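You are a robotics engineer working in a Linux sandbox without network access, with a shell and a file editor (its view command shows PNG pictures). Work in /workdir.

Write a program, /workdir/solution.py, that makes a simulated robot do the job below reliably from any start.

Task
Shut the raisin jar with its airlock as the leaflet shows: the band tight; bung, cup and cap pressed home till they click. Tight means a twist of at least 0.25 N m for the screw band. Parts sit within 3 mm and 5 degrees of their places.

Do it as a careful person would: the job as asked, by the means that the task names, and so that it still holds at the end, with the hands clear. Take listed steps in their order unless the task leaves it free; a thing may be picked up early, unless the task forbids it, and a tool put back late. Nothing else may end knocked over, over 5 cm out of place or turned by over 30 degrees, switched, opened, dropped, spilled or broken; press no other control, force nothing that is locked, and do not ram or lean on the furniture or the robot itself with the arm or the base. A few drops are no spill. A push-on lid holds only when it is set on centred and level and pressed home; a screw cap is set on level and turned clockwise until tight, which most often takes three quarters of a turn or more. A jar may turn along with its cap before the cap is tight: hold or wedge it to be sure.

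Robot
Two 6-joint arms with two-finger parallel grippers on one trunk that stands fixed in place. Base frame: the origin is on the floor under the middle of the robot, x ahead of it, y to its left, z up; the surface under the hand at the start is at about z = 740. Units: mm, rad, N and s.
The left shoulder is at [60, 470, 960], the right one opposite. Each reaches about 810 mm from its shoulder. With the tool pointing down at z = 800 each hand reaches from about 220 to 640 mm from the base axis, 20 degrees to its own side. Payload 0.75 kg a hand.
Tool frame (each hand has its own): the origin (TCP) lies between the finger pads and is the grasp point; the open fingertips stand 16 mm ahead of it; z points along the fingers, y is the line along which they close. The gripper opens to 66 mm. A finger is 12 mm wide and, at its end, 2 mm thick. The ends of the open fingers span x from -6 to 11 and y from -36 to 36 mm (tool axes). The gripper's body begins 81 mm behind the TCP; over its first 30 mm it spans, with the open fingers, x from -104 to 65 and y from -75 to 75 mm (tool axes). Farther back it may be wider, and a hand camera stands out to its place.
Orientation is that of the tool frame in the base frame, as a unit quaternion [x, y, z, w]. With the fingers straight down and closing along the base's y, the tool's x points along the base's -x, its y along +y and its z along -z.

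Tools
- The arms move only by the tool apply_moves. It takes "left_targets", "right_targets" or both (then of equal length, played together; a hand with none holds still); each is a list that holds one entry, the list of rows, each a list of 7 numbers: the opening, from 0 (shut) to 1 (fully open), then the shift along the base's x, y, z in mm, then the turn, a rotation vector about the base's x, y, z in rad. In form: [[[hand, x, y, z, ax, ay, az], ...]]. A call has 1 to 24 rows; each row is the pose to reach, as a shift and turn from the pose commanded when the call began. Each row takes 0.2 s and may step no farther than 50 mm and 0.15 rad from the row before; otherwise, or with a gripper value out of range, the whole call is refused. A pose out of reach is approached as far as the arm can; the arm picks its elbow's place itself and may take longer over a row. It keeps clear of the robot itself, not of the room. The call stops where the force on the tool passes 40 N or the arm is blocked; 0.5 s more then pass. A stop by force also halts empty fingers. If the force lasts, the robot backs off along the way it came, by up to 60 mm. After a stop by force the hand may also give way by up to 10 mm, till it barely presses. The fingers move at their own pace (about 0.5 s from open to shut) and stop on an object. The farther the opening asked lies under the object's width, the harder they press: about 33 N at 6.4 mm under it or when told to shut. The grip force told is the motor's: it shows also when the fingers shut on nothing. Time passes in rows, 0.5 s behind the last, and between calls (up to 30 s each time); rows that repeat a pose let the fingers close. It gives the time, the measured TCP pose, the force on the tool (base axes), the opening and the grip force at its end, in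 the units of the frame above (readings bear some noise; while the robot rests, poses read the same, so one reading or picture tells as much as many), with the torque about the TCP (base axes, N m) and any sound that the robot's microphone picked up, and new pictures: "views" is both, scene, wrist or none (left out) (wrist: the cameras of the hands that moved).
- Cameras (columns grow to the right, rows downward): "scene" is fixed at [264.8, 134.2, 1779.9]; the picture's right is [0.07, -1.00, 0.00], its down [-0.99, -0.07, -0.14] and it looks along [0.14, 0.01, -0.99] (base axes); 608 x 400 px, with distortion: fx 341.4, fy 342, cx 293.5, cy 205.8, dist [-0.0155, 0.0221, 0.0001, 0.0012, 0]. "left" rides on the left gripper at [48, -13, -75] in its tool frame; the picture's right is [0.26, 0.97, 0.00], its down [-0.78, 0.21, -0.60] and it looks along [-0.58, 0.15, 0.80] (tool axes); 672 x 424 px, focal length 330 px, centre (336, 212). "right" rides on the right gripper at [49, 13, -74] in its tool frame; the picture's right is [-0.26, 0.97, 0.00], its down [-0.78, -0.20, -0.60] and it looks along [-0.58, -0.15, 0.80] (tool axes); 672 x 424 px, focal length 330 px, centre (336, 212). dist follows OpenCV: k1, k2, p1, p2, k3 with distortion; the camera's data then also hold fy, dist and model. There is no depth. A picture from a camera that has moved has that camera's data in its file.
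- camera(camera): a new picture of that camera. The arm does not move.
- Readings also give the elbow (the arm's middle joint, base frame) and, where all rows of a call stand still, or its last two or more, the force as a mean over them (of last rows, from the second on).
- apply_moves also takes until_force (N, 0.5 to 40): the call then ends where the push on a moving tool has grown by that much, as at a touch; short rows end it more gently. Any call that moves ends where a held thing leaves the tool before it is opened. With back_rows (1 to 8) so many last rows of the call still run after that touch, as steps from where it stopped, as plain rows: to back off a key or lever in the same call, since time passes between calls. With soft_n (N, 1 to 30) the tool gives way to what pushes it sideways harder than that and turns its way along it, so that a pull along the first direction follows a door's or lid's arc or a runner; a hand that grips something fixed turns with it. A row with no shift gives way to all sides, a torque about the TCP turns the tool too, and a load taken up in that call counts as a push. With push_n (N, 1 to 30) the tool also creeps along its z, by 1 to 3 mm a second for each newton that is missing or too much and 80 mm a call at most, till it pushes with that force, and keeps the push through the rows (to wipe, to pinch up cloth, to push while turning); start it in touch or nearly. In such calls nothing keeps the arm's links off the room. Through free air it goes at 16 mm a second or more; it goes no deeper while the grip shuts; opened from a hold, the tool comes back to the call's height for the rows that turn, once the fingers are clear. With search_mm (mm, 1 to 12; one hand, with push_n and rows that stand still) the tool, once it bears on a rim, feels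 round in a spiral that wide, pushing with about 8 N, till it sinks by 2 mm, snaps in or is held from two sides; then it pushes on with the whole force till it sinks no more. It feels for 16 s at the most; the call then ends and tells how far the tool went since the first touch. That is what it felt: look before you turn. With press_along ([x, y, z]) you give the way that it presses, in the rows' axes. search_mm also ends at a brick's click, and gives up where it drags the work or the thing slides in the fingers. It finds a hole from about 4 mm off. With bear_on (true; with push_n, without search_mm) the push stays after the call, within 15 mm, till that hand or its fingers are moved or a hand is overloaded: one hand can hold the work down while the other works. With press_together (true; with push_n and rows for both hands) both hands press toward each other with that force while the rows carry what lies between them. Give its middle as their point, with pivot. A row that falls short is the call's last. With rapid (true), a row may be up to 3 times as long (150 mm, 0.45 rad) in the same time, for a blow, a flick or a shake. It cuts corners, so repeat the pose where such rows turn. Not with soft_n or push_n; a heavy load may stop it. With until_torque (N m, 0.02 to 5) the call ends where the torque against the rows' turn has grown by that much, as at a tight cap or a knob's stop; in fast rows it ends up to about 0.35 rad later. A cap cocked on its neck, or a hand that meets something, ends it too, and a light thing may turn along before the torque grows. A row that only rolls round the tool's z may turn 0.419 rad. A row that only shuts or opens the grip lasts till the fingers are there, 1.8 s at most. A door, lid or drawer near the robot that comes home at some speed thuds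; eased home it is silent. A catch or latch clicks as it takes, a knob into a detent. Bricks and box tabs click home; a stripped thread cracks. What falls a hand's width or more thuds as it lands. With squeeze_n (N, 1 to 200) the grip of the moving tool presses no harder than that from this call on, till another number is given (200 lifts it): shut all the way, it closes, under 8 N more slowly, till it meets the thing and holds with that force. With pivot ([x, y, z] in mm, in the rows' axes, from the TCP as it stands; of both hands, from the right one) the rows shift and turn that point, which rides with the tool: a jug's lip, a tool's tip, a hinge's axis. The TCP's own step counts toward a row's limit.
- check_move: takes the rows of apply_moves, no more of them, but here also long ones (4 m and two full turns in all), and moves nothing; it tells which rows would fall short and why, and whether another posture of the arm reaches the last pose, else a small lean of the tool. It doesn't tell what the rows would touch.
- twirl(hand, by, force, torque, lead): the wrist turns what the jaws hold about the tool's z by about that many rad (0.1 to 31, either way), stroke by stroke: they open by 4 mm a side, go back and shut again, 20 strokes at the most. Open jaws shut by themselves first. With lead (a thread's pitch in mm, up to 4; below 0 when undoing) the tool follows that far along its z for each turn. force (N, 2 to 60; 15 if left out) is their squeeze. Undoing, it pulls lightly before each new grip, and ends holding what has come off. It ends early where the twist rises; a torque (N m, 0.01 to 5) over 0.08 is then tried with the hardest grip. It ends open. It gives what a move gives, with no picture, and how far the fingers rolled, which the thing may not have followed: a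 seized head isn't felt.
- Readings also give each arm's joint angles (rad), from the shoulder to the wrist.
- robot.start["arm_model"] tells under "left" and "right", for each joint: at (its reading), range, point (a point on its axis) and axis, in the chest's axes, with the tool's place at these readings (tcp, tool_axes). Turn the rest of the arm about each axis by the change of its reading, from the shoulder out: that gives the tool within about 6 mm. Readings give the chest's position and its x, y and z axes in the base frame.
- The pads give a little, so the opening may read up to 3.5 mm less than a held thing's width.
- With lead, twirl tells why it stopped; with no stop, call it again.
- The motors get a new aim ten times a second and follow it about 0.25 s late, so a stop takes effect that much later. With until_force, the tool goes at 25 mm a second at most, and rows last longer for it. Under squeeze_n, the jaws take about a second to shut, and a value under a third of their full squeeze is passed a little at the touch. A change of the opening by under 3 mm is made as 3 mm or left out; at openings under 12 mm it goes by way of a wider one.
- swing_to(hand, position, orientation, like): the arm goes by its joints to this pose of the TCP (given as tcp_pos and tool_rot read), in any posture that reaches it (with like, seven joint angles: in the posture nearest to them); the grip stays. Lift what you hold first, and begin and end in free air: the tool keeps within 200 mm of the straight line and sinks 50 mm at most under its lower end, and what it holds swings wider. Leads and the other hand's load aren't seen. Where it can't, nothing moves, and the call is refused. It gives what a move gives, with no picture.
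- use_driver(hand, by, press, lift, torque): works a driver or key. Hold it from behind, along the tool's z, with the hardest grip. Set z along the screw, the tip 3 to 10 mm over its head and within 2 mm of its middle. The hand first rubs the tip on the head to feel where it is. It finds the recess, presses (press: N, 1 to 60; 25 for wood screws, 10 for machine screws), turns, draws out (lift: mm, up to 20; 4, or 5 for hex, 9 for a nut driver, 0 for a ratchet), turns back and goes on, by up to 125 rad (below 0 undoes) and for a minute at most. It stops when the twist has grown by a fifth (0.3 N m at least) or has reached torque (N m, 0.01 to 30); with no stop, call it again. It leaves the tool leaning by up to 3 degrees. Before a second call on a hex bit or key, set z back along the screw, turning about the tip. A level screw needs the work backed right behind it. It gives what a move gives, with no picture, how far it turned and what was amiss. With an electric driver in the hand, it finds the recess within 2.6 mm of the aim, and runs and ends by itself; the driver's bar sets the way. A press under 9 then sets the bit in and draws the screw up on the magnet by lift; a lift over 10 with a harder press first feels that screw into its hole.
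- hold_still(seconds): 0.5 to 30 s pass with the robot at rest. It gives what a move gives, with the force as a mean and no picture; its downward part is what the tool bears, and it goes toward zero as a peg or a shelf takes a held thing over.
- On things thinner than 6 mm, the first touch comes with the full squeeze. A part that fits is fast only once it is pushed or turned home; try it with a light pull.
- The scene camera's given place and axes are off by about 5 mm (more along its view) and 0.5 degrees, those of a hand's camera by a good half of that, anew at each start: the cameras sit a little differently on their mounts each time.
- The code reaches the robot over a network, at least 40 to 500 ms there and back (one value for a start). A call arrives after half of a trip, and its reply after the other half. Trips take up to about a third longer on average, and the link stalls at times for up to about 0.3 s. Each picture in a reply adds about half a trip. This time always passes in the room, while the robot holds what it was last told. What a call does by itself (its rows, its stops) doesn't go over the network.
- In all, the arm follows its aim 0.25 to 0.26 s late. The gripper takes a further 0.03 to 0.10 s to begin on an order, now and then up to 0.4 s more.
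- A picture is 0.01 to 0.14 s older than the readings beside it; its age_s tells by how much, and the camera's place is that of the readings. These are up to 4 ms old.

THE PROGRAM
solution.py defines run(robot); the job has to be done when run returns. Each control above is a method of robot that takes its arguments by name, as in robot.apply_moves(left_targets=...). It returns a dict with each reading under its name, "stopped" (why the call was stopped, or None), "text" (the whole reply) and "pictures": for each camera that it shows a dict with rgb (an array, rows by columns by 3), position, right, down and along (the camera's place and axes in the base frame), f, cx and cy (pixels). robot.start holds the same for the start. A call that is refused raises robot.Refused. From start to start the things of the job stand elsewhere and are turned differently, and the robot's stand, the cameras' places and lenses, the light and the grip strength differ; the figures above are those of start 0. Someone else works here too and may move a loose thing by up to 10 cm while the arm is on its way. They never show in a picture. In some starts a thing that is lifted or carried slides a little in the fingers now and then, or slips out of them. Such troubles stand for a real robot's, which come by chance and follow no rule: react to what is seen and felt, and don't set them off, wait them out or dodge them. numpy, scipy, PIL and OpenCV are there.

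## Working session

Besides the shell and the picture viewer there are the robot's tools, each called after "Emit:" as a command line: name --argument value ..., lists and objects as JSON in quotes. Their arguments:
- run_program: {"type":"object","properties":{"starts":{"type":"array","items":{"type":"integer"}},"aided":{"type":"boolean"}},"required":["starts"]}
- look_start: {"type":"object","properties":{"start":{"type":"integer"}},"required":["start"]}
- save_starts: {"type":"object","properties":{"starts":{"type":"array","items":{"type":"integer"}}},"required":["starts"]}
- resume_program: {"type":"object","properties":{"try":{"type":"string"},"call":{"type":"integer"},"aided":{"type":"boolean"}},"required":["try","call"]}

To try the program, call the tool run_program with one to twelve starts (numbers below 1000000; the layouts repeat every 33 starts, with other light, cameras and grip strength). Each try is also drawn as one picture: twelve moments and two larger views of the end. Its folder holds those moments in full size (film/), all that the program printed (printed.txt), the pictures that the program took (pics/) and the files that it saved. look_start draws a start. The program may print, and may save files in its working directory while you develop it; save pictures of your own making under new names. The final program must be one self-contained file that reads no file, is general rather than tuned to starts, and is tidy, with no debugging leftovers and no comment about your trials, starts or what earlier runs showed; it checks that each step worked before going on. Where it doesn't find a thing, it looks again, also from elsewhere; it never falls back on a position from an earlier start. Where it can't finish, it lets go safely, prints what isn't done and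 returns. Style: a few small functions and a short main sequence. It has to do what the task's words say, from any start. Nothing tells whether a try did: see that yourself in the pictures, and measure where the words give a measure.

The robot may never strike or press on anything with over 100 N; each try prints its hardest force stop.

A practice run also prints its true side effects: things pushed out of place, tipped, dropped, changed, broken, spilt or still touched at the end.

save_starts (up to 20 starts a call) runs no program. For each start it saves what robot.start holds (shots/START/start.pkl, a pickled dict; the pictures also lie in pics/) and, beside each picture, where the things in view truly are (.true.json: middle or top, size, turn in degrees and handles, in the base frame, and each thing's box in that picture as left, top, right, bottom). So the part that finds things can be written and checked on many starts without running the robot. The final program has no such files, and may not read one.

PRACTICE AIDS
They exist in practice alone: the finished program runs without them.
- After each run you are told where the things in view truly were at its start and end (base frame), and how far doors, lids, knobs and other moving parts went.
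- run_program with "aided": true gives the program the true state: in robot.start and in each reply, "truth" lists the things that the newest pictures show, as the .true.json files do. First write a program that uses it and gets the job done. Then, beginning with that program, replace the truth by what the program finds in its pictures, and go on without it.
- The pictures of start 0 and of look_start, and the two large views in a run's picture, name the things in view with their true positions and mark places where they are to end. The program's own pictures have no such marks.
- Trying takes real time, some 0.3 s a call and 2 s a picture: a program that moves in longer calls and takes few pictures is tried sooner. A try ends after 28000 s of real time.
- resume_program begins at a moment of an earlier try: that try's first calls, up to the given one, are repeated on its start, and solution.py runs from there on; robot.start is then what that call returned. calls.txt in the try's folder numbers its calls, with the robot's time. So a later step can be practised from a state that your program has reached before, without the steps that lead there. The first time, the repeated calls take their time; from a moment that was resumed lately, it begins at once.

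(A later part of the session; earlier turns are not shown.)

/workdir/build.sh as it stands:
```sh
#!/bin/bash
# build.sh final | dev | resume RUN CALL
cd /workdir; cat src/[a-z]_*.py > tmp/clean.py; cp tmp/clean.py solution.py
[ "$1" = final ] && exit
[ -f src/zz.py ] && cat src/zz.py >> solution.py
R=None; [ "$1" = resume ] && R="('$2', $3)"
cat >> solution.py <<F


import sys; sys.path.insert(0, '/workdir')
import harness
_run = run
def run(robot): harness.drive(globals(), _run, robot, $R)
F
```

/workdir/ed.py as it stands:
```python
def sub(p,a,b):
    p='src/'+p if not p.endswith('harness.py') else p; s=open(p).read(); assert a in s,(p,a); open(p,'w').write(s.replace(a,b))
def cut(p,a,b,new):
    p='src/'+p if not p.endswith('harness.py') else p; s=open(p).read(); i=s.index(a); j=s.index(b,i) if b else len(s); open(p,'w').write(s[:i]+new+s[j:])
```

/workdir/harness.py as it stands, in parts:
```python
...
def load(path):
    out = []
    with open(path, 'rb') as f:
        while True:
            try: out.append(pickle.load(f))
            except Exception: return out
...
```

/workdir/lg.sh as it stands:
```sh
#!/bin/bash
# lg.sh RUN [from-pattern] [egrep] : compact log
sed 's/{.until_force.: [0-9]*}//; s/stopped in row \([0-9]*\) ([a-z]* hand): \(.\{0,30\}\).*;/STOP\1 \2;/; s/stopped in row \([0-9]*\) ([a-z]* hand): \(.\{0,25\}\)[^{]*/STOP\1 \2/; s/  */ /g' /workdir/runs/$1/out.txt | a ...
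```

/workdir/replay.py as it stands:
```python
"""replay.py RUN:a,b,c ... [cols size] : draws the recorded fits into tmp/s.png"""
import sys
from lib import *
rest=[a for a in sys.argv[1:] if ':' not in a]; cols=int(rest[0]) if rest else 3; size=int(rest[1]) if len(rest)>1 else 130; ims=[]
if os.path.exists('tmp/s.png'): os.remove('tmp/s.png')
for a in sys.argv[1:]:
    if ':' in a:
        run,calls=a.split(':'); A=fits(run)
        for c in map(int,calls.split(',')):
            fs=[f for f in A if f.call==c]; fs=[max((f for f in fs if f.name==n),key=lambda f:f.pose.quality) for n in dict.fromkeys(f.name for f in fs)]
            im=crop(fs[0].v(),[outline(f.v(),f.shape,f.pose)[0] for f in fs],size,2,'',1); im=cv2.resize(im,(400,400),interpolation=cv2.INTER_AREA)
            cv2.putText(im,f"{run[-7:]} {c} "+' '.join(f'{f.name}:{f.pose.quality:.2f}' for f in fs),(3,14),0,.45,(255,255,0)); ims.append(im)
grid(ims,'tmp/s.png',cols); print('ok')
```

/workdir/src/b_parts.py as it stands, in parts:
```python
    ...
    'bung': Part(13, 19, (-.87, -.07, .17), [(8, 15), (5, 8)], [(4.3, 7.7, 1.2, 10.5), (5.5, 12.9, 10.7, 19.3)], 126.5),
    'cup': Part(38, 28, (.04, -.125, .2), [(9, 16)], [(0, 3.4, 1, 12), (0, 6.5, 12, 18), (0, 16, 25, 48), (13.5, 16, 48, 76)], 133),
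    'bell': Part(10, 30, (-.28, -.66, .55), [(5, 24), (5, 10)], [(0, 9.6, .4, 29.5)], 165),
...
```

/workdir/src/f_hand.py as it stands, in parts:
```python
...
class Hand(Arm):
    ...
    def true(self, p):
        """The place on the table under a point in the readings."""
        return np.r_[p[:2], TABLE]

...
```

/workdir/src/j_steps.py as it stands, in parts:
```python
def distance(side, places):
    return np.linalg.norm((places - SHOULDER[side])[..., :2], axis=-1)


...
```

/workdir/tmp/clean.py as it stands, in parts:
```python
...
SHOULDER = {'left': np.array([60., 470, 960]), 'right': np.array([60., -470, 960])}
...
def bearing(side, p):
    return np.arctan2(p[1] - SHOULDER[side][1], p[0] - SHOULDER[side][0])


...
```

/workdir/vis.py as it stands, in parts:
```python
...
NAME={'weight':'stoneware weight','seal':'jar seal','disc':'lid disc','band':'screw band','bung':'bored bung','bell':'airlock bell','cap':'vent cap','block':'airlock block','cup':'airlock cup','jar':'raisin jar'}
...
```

View /workdir/tmp/s.png

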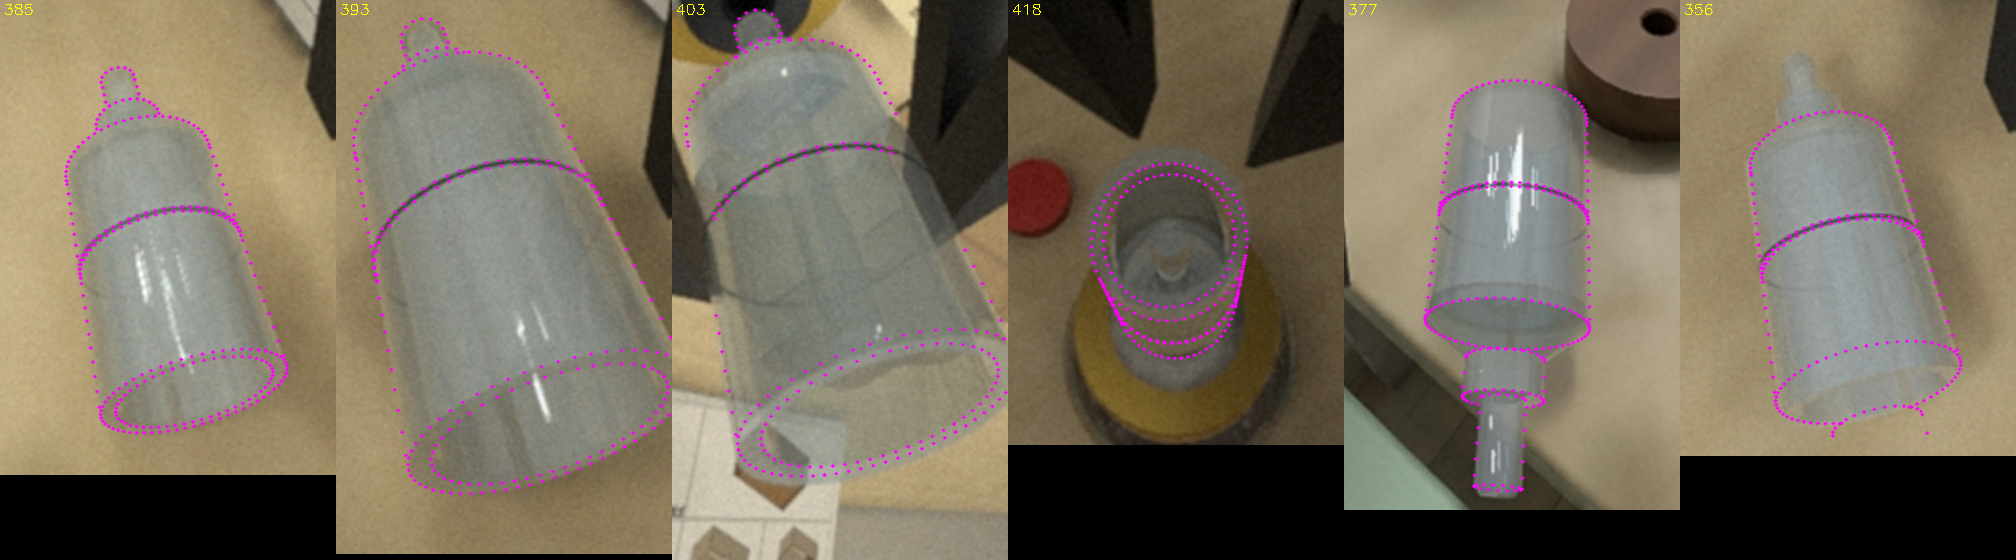

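```bash
cd /workdir && python3 - <<'E'
from ed import *
sub('b_parts.py',"[(0, 3.4, 1, 12), (0, 6.5, 12, 18), (0, 16, 25, 48), (13.5, 16, 48, 76)], 133)","[(0, 4.1, 1.2, 15), (0, 7.4, 15, 22), (0, 15.9, 28.2, 50.1), (13.4, 15.9, 51, 76)], 131)")
E
./build.sh dev; cat lay.py | head -20; cat > t13.py <<'E'
from lib import *
import json,glob
from vis import NAME
def layout(s):
    T={}
    for f in glob.glob(f'shots/{s}/pics/*.true.json'):
        t=json.load(open(f))
        for x in (t if isinstance(t,list) else t.get('things',t)): T[x['name']]=x
    return {n:T.get(m) for n,m in NAME.items()}
if __name__=='__main__':
  for s in range(33):
    L=layout(s); c=L['cup']
    if not c: print(s,'?'); continue
    p=np.array(c['centre']); print(s,p[:2],'yaw',c['yaw'],[(sd[0],int(distance(sd,p)),int((c['yaw']-np.degrees(bearing(sd,p))+180)%360-180)) for sd in SHOULDER], 'jar',L['jar'] and L['jar']['centre'][:2], 'far:',[f"{n}{int(min(distance(sd,np.array(t['centre'])) for sd in SHOULDER))}" for n,t in L.items() if t and n not in('cup','block') and min(distance(sd,np.array(t['centre'])) for sd in SHOULDER)>640])
E
python3 t13.py
```

```text
import json,glob,numpy as np
from vis import NAME
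def layout(s):
    T={}
    for f in glob.glob(f'shots/{s}/pics/*.true.json'):
        for t in json.load(open(f))['things']: T[t['name']]=t
    return T
if __name__=='__main__':
    import matplotlib; matplotlib.use('Agg'); import matplotlib.pyplot as plt
0 [618. -35.] yaw -40.0 [('l', 752, 2), ('r', 707, -77)] jar [509.0, 94.0] far: []
1 [ 562. -126.] yaw -179.0 [('l', 779, -129), ('r', 608, 146)] jar [585.0, 163.0] far: []
2 [636.  29.] yaw 159.0 [('l', 725, -163), ('r', 762, 118)] jar [455.0, 49.0] far: []
3 [ 501. -195.] yaw -54.0 [('l', 797, 2), ('r', 519, -85)] jar [404.0, -46.0] far: ['cap667']
4 [ 308. -139.] yaw -5.0 [('l', 657, 62), ('r', 413, -58)] jar [566.0, 27.0] far: ['jar672']
5 [ 621. -160.] yaw 87.0 [('l', 843, 135), ('r', 640, 58)] jar [520.0, -1.0] far: ['disc645', 'jar656']
6 [561.  17.] yaw -28.0 [('l', 675, 14), ('r', 698, -72)] jar [486.0, 119.0] far: []
7 [335.  -7.] yaw 169.0 [('l', 550, -130), ('r', 538, 109)] jar [474.0, 148.0] far: ['seal684']
8 [524.  22.] yaw 97.0 [('l', 644, 140), ('r', 676, 50)] jar [625.0, 129.0] far: ['weight712', 'jar659']
9 [487.  58.] yaw -18.0 [('l', 593, 25), ('r', 679, -69)] jar [436.0, -159.0] far: []
10 [ 461. -295.] yaw -77.0 [('l', 863, -14), ('r', 437, -100)] jar [395.0, -172.0] far: ['cap683']
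11 [346. -63.] yaw -52.0 [('l', 604, 9), ('r', 497, -106)] jar [503.0, 31.0] far: ['disc705']
12 [ 270. -173.] yaw -101.0 [('l', 676, -29), ('r', 363, -155)] jar [424.0, -1.0] far: []
13 [570.  -3.] yaw 65.0 [('l', 695, 107), ('r', 691, 22)] jar [395.0, 4.0] far: []
14 [ 619. -157.] yaw 176.0 [('l', 840, -135), ('r', 640, 146)] jar [402.0, 22.0] far: ['cap693']
15 [674. -59.] yaw 85.0 [('l', 810, 125), ('r', 738, 51)] jar [538.0, -164.0] far: ['disc698']
16 [415. 158.] yaw 2.0 [('l', 472, 43), ('r', 721, -58)] jar [505.0, -5.0] far: ['jar643']
17 [ 338. -212.] yaw -14.0 [('l', 736, 53), ('r', 379, -56)] jar [510.0, 123.0] far: []
18 [ 560. -179.] yaw -5.0 [('l', 819, 47), ('r', 578, -35)] jar [463.0, 98.0] far: ['disc689']
19 [ 700. -145.] yaw 23.0 [('l', 887, 66), ('r', 717, -3)] jar [430.0, -87.0] far: ['bell658', 'cap659']
20 [488. -73.] yaw -1.0 [('l', 691, 50), ('r', 583, -43)] jar [372.0, 38.0] far: []
21 [ 327. -260.] yaw -109.0 [('l', 777, -39), ('r', 339, -147)] jar [494.0, -156.0] far: []
22 [381.  23.] yaw -161.0 [('l', 550, -106), ('r', 588, 142)] jar [558.0, -95.0] far: ['weight644', 'bung678']
23 [ 601. -225.] yaw 50.0 [('l', 880, 102), ('r', 593, 25)] jar [553.0, -89.0] far: ['disc694']
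24 [ 430. -103.] yaw 155.0 [('l', 682, -147), ('r', 521, 110)] jar [515.0, 9.0] far: ['disc654', 'jar647']
25 [568. -52.] yaw -178.0 [('l', 728, -132), ('r', 657, 142)] jar [431.0, -39.0] far: ['band654']
26 [633.  25.] yaw -143.0 [('l', 725, -105), ('r', 757, 176)] jar [513.0, 140.0] far: ['bell680']
27 [363.  24.] yaw 174.0 [('l', 539, -130), ('r', 579, 115)] jar [518.0, 58.0] far: []
28 [358.  18.] yaw 92.0 [('l', 541, 148), ('r', 571, 33)] jar [466.0, -51.0] far: ['bell695']
29 [473. -46.] yaw -104.0 [('l', 660, -52), ('r', 591, -149)] jar [573.0, -29.0] far: ['jar676']
30 [ 344. -200.] yaw -14.0 [('l', 727, 53), ('r', 391, -57)] jar [443.0, -42.0] far: ['disc687']
31 [673. -64.] yaw 135.0 [('l', 812, 176), ('r', 735, 101)] jar [601.0, 272.0] far: ['weight641', 'seal687']
32 [536. 297.] yaw -30.0 [('l', 506, -10), ('r', 902, -88)] jar [464.0, 97.0] far: ['weight641']
```

```bash
cd /workdir && python3 replay.py 023_start5:438 023_start3:103,102,100 3 170; W=200 ./lg.sh 023_start3 "PICK disc" . | head -16;  W=200 ./lg.sh 023_start6 "SCREW" "stroke|held|SCREW" | head -32
```

```text
[94] PICK disc right q [1.08, 1.24, 0.67, 0.08, 0.96, -0.27] tilt 16
[98] settle t177.2 err [ 1.4 -1. -2.1] 0.3deg
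[99] fit disc r15 [340.9 97.4 740.1] d [-6.1 8.4 0.1] ax [-1.1 0.4] q0.58 <disc 341,95 z740-761 yaw-16 tilt0>
[101] settle t182.6 err [-1.4 0.3 0.7] 0.3deg
[102] fit disc r4 [340.4 97.9 740.5] d [-0.5 0.5 0.5] ax [-1.2 0.3] q0.54 <disc 341,95 z740-761 yaw-16 tilt0>
[103] follow/shift t184.8 [337.2 94. 767.8] aim [337.2 94. 767.8] F [ 4. 7.5 -1. ] T [-0.07, 0.05, 0.06] w45.6 q5 -0.24 STOP4 the force on the tool changed ; the commanded pose now lies on the row's l
[103] SETBACK the fingers met something by the disc
[107] survey jar:0.00(2) disc:0.82(9) band:0.94(9) bung:0.70(9) cup:0.43(5) bell:0.69(9) cap:0.91(9) block:0.75(11) <jar 404,-45 z740-858 yaw0 tilt0> <weight 406,-44 z832-855 yaw95 tilt0> <seal 404,-4
[107] PICK disc right q [1.08, 1.24, 0.67, 0.08, 0.96, -0.27] tilt 16
[111] settle t205.4 err [1.2 2.2 0.8] 0.4deg
[112] fit disc r15 [340.5 95.7 740.4] d [-6.7 6.8 0.3] ax [-1.2 0.4] q0.58 <disc 340,94 z740-761 yaw-16 tilt0>
[114] settle t210.7 err [-0.1 -1.3 -2.9] 0.3deg
[115] fit disc r4 [339.7 96.5 740.5] d [-0.8 0.8 0.2] ax [-1.1 0.4] q0.52 <disc 340,94 z740-761 yaw-16 tilt0>
[116] settle t213.1 err [ 0.3 -0.1 -0. ] 0.1deg
[117] fit disc r4 [339.8 96.5 740.7] d [0.1 0. 0.2] ax [-1.1 0.4] q0.53 <disc 340,94 z740-761 yaw-16 tilt0>
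[118] follow/shift t215.0 [338.2 94.3 769.1] aim [336.1 100.2 777.1] F [-0.7 -4. 3.2] T [-0.12, -0.01, 0.09] w45.6 q5 -0.24 
[203] SCREW
[215] held [-0.4 0. 24.7] [ -0.4 -0. -57.3]
[216] follow/stroke t335.5 [484.5 110.4 867.7] aim [480.6 123.2 842. ] F [ 4.3 -5.5 23.1] T [0.1, 0.08, 0.05] w60.1 q5 2.71 
[217] follow/stroke t337.0 [484.7 110.4 867.1] aim [480.7 123.2 841.7] F [ 3.4 -4.1 22.4] T [-0.11, 0.23, 0.18] w60.1 q5 2.13 
[218] follow/stroke t338.6 [485. 110.7 866.6] aim [480.7 123.2 841.3] F [ 2.6 -3.3 21.9] T [-0.17, 0.29, 0.23] w60.1 q5 1.53 
[219] follow/stroke t340.2 [485.3 110.1 866. ] aim [480.7 123.2 841. ] F [ 3.6 -5.7 22.1] T [0.08, 0.36, 0.18] w60.1 q5 0.93 
[220] follow/stroke t342.6 [484.9 110.9 866.7] aim [490.1 112. 879.6] F [-0.8 0.9 0.4] T [-0.22, 0.0, -0.12] w60.1 q5 0.94 
[220] stroke -> (np.float64(1.7999999999999998), np.False_)
[232] held [-0.1 0. 24.7] [ -0.1 0. -57.3]
[233] follow/stroke t363.6 [483.7 111.9 864.8] aim [479.9 124.8 840.7] F [ 2.4 -4.9 22.6] T [-0.12, 0.23, 0.07] w60.1 q5 2.74 
[234] follow/stroke t365.1 [484.4 112.2 864.4] aim [479.9 124.8 840.3] F [ 5.2 -5.1 22. ] T [0.0, 0.33, 0.18] w60.1 q5 2.15 
[235] follow/stroke t367.6 [484.3 112.3 864.8] aim [489.4 113.4 876.8] F [ 4. -4.7 3. ] T [0.03, 0.25, -0.15] w60.1 q5 2.16 
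[235] stroke -> (np.float64(0.6), np.False_)
[245] held [-0.3 0. 25.9] [ -0.1 0. -57.3]
[246] follow/stroke t384.3 [482.9 113.2 861.3] aim [479.9 124.7 840.9] F [ 1.4 -3.6 18.2] T [-0.12, -0.01, 0.06] w60.8 q5 2.75 
[247] follow/stroke t385.9 [484.2 113.6 860.5] aim [480. 124.7 840.5] F [ 2.1 -2.6 18.3] T [-0.06, 0.24, 0.19] w60.8 q5 2.16 
[248] follow/stroke t388.0 [484.1 113.7 861. ] aim [489.6 113.2 874.6] F [-2.5 2. 0.6] T [-0.17, -0.16, -0.17] w60.8 q5 2.17 
[248] stroke -> (np.float64(0.6), np.False_)
[258] held [ 0.4 0. 23.6] [ 0. -0. -57.3]
[259] follow/stroke t405.2 [484.1 112. 872.2] aim [479.6 124.7 839.5] F [ 0.8 -2.7 27.4] T [-0.08, 0.3, 0.09] w60.1 q5 2.75 
[260] follow/stroke t406.7 [484.2 112.1 871.3] aim [479.6 124.7 839.1] F [-7.1 4.3 24. ] T [-0.2, 0.33, 0.16] w60.1 q5 2.16 
[261] follow/stroke t408.3 [484.7 111.9 870.5] aim [479.7 124.7 838.7] F [-7.3 2.4 24.6] T [-0.2, 0.23, 0.21] w60.1 q5 1.56 
[262] follow/stroke t409.9 [484.8 111.9 869.8] aim [479.7 124.7 838.4] F [-2.8 -0.2 24.9] T [-0.04, 0.29, 0.22] w60.1 q5 0.96 
[263] follow/stroke t411.4 [484.7 111.1 869. ] aim [479.7 124.7 838. ] F [ 2.7 -4.7 25.4] T [0.09, 0.34, 0.19] w60.1 q5 0.36 
[264] follow/stroke t413.0 [484.3 111. 868.2] aim [479.8 124.7 837.7] F [-5.6 2.5 23.9] T [-0.18, 0.06, 0.17] w59.8 q5 -0.24 
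[265] follow/stroke t414.6 [484. 110.8 867. ] aim [479.8 124.8 837.3] F [-1.1 -1.1 25.2] T [-0.06, 0.25, 0.17] w60.1 q5 -0.84 
[266] follow/stroke t416.1 [483.7 111.2 865.4] aim [479.9 124.8 836.9] F [-4.7 2. 24.1] T [-0.18, 0.03, 0.18] w60.1 q5 -1.44 
[267] follow/stroke t417.7 [483.5 111.4 864.9] aim [479.9 124.8 836.6] F [-1.5 -0.7 23.2] T [-0.22, 0.18, 0.2] w60.1 q5 -2.04 
[268] follow/stroke t419.2 [483.6 111.7 864.2] aim [479.9 124.8 836.2] F [-1.3 -1.5 24.2] T [-0.18, 0.17, 0.22] w59.8 q5 -2.64 
[269] follow/stroke t421.6 [483.3 111.8 864.8] aim [488.9 113.1 877.1] F [ 3.6 -4.7 3.6] T [-0.01, 0.24, -0.08] w59.8 q5 -2.62 
[269] stroke -> (np.float64(5.3999999999999995), np.False_)
[280] held [-0.1 0. 24.9] [ 0. -0. -57.3]Traceback (most recent call last):
  File "/workdir/replay.py", line 11, in <module>
    im=crop(fs[0].v(),[outline(f.v(),f.shape,f.pose)[0] for f in fs],size,2,'',1); im=cv2.resize(im,(400,400),interpolation=cv2.INTER_AREA)
            ~~^^^
IndexError: list index out of range
```

```bash
cd /workdir && python3 - <<'E'
import harness
for run in ('023_start6','023_start3','023_start0','023_start5'):
    T=harness.load(f'runs/{run}/tape.pkl')
    for i,(n,k,r) in enumerate(T):
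        if k.get('squeeze_n')==200 and i+1<len(T):
            s='left' if 'left_targets' in k else 'right'
            if r[s+'_gripper_width']>55:
                a,b,c=T[i-2][2],r,T[i+1][2]; print(run[-1],i,'w',a[s+'_gripper_width'],b[s+'_gripper_width'],c[s+'_gripper_width'],'gf',b[s+'_grip_force'],c[s+'_grip_force'],'z',b[s+'_tcp_pos'][2],round(c[s+'_tcp_pos'][2]-b[s+'_tcp_pos'][2],1),'F',b[s+'_force'][2],c[s+'_force'][2],'dt',round(b['time_s']-a['time_s'],1), 'next', [x for x in T[i+1][1].get(s+'_targets',[[[0]]])[0][-1]][0])
E
python3 replay.py 023_start5:438 023_start3:102,117 3 170
```

```text
6 167 w 65.9 60.8 60.8 gf 28.2 27.4 z 777.0 20.6 F 3.4 -5.2 dt 1.6 next 0.0
6 215 w 65.9 60.1 60.1 gf 28.5 27.4 z 876.1 -8.4 F 0.7 23.1 dt 1.7 next 0.0
6 232 w 65.9 60.8 60.1 gf 28.1 25.4 z 875.8 -11.0 F 4.6 22.6 dt 1.7 next 0.0
6 245 w 65.9 60.8 60.8 gf 27.5 27.6 z 874.3 -13.0 F 6.8 18.2 dt 1.6 next 0.0
6 258 w 65.9 60.1 60.1 gf 27.9 27.7 z 874.0 -1.8 F 1.6 27.4 dt 1.7 next 0.0
6 280 w 65.9 60.8 60.1 gf 28.1 26.1 z 871.6 -7.4 F 2.9 24.8 dt 1.7 next 0.0
6 294 w 65.9 60.1 60.1 gf 28.4 28.1 z 869.9 -2.7 F 2.6 24.8 dt 1.7 next 0.0
3 178 w 66.0 60.8 60.8 gf 32.9 32.9 z 761.6 32.7 F 3.4 -4.4 dt 2.1 next 0.0
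3 207 w 66.0 60.8 60.1 gf 32.8 30.7 z 878.8 -7.3 F 4.5 24.7 dt 1.9 next 0.0
3 223 w 66.0 59.8 59.8 gf 32.8 33.1 z 873.3 -0.7 F 2.4 29.1 dt 2.3 next 0.0
3 248 w 66.0 60.8 60.1 gf 33.5 30.8 z 871.8 -7.8 F 0.3 24.3 dt 2.1 next 0.0
3 264 w 66.0 60.1 59.8 gf 32.6 32.4 z 871.9 -1.3 F 4.9 25.9 dt 2.1 next 0.0
0 185 w 65.7 60.3 60.3 gf 33.1 32.3 z 762.3 20.8 F 5.8 -4.8 dt 1.9 next 0.0
0 239 w 65.9 59.9 59.9 gf 32.9 32.7 z 874.0 -0.3 F 4.5 27.0 dt 2.0 next 0.0
0 264 w 65.9 60.8 59.9 gf 33.0 30.3 z 872.9 -7.9 F 5.4 22.7 dt 1.5 next 0.0
0 284 w 65.9 60.9 60.8 gf 33.4 33.0 z 869.5 -5.7 F 3.4 23.4 dt 2.2 next 0.0
0 299 w 65.9 60.8 61.0 gf 32.6 32.5 z 867.4 -5.4 F 4.8 21.5 dt 2.0 next 0.0
5 229 w 66.0 60.7 60.7 gf 32.9 32.8 z 764.1 37.8 F 2.5 -4.9 dt 2.7 next 0.0
5 263 w 66.0 60.2 60.0 gf 33.3 32.0 z 874.6 -3.5 F 4.9 23.4 dt 2.4 next 0.0
5 282 w 66.0 60.0 59.8 gf 33.3 33.0 z 871.2 -0.2 F 4.4 28.4 dt 2.7 next 0.0
5 304 w 66.0 60.7 59.8 gf 32.6 30.1 z 868.1 -6.2 F 4.8 25.1 dt 2.7 next 0.0
5 318 w 66.0 59.8 59.8 gf 32.9 32.8 z 869.1 -0.3 F 4.3 28.2 dt 2.6 next 0.0
ok
```

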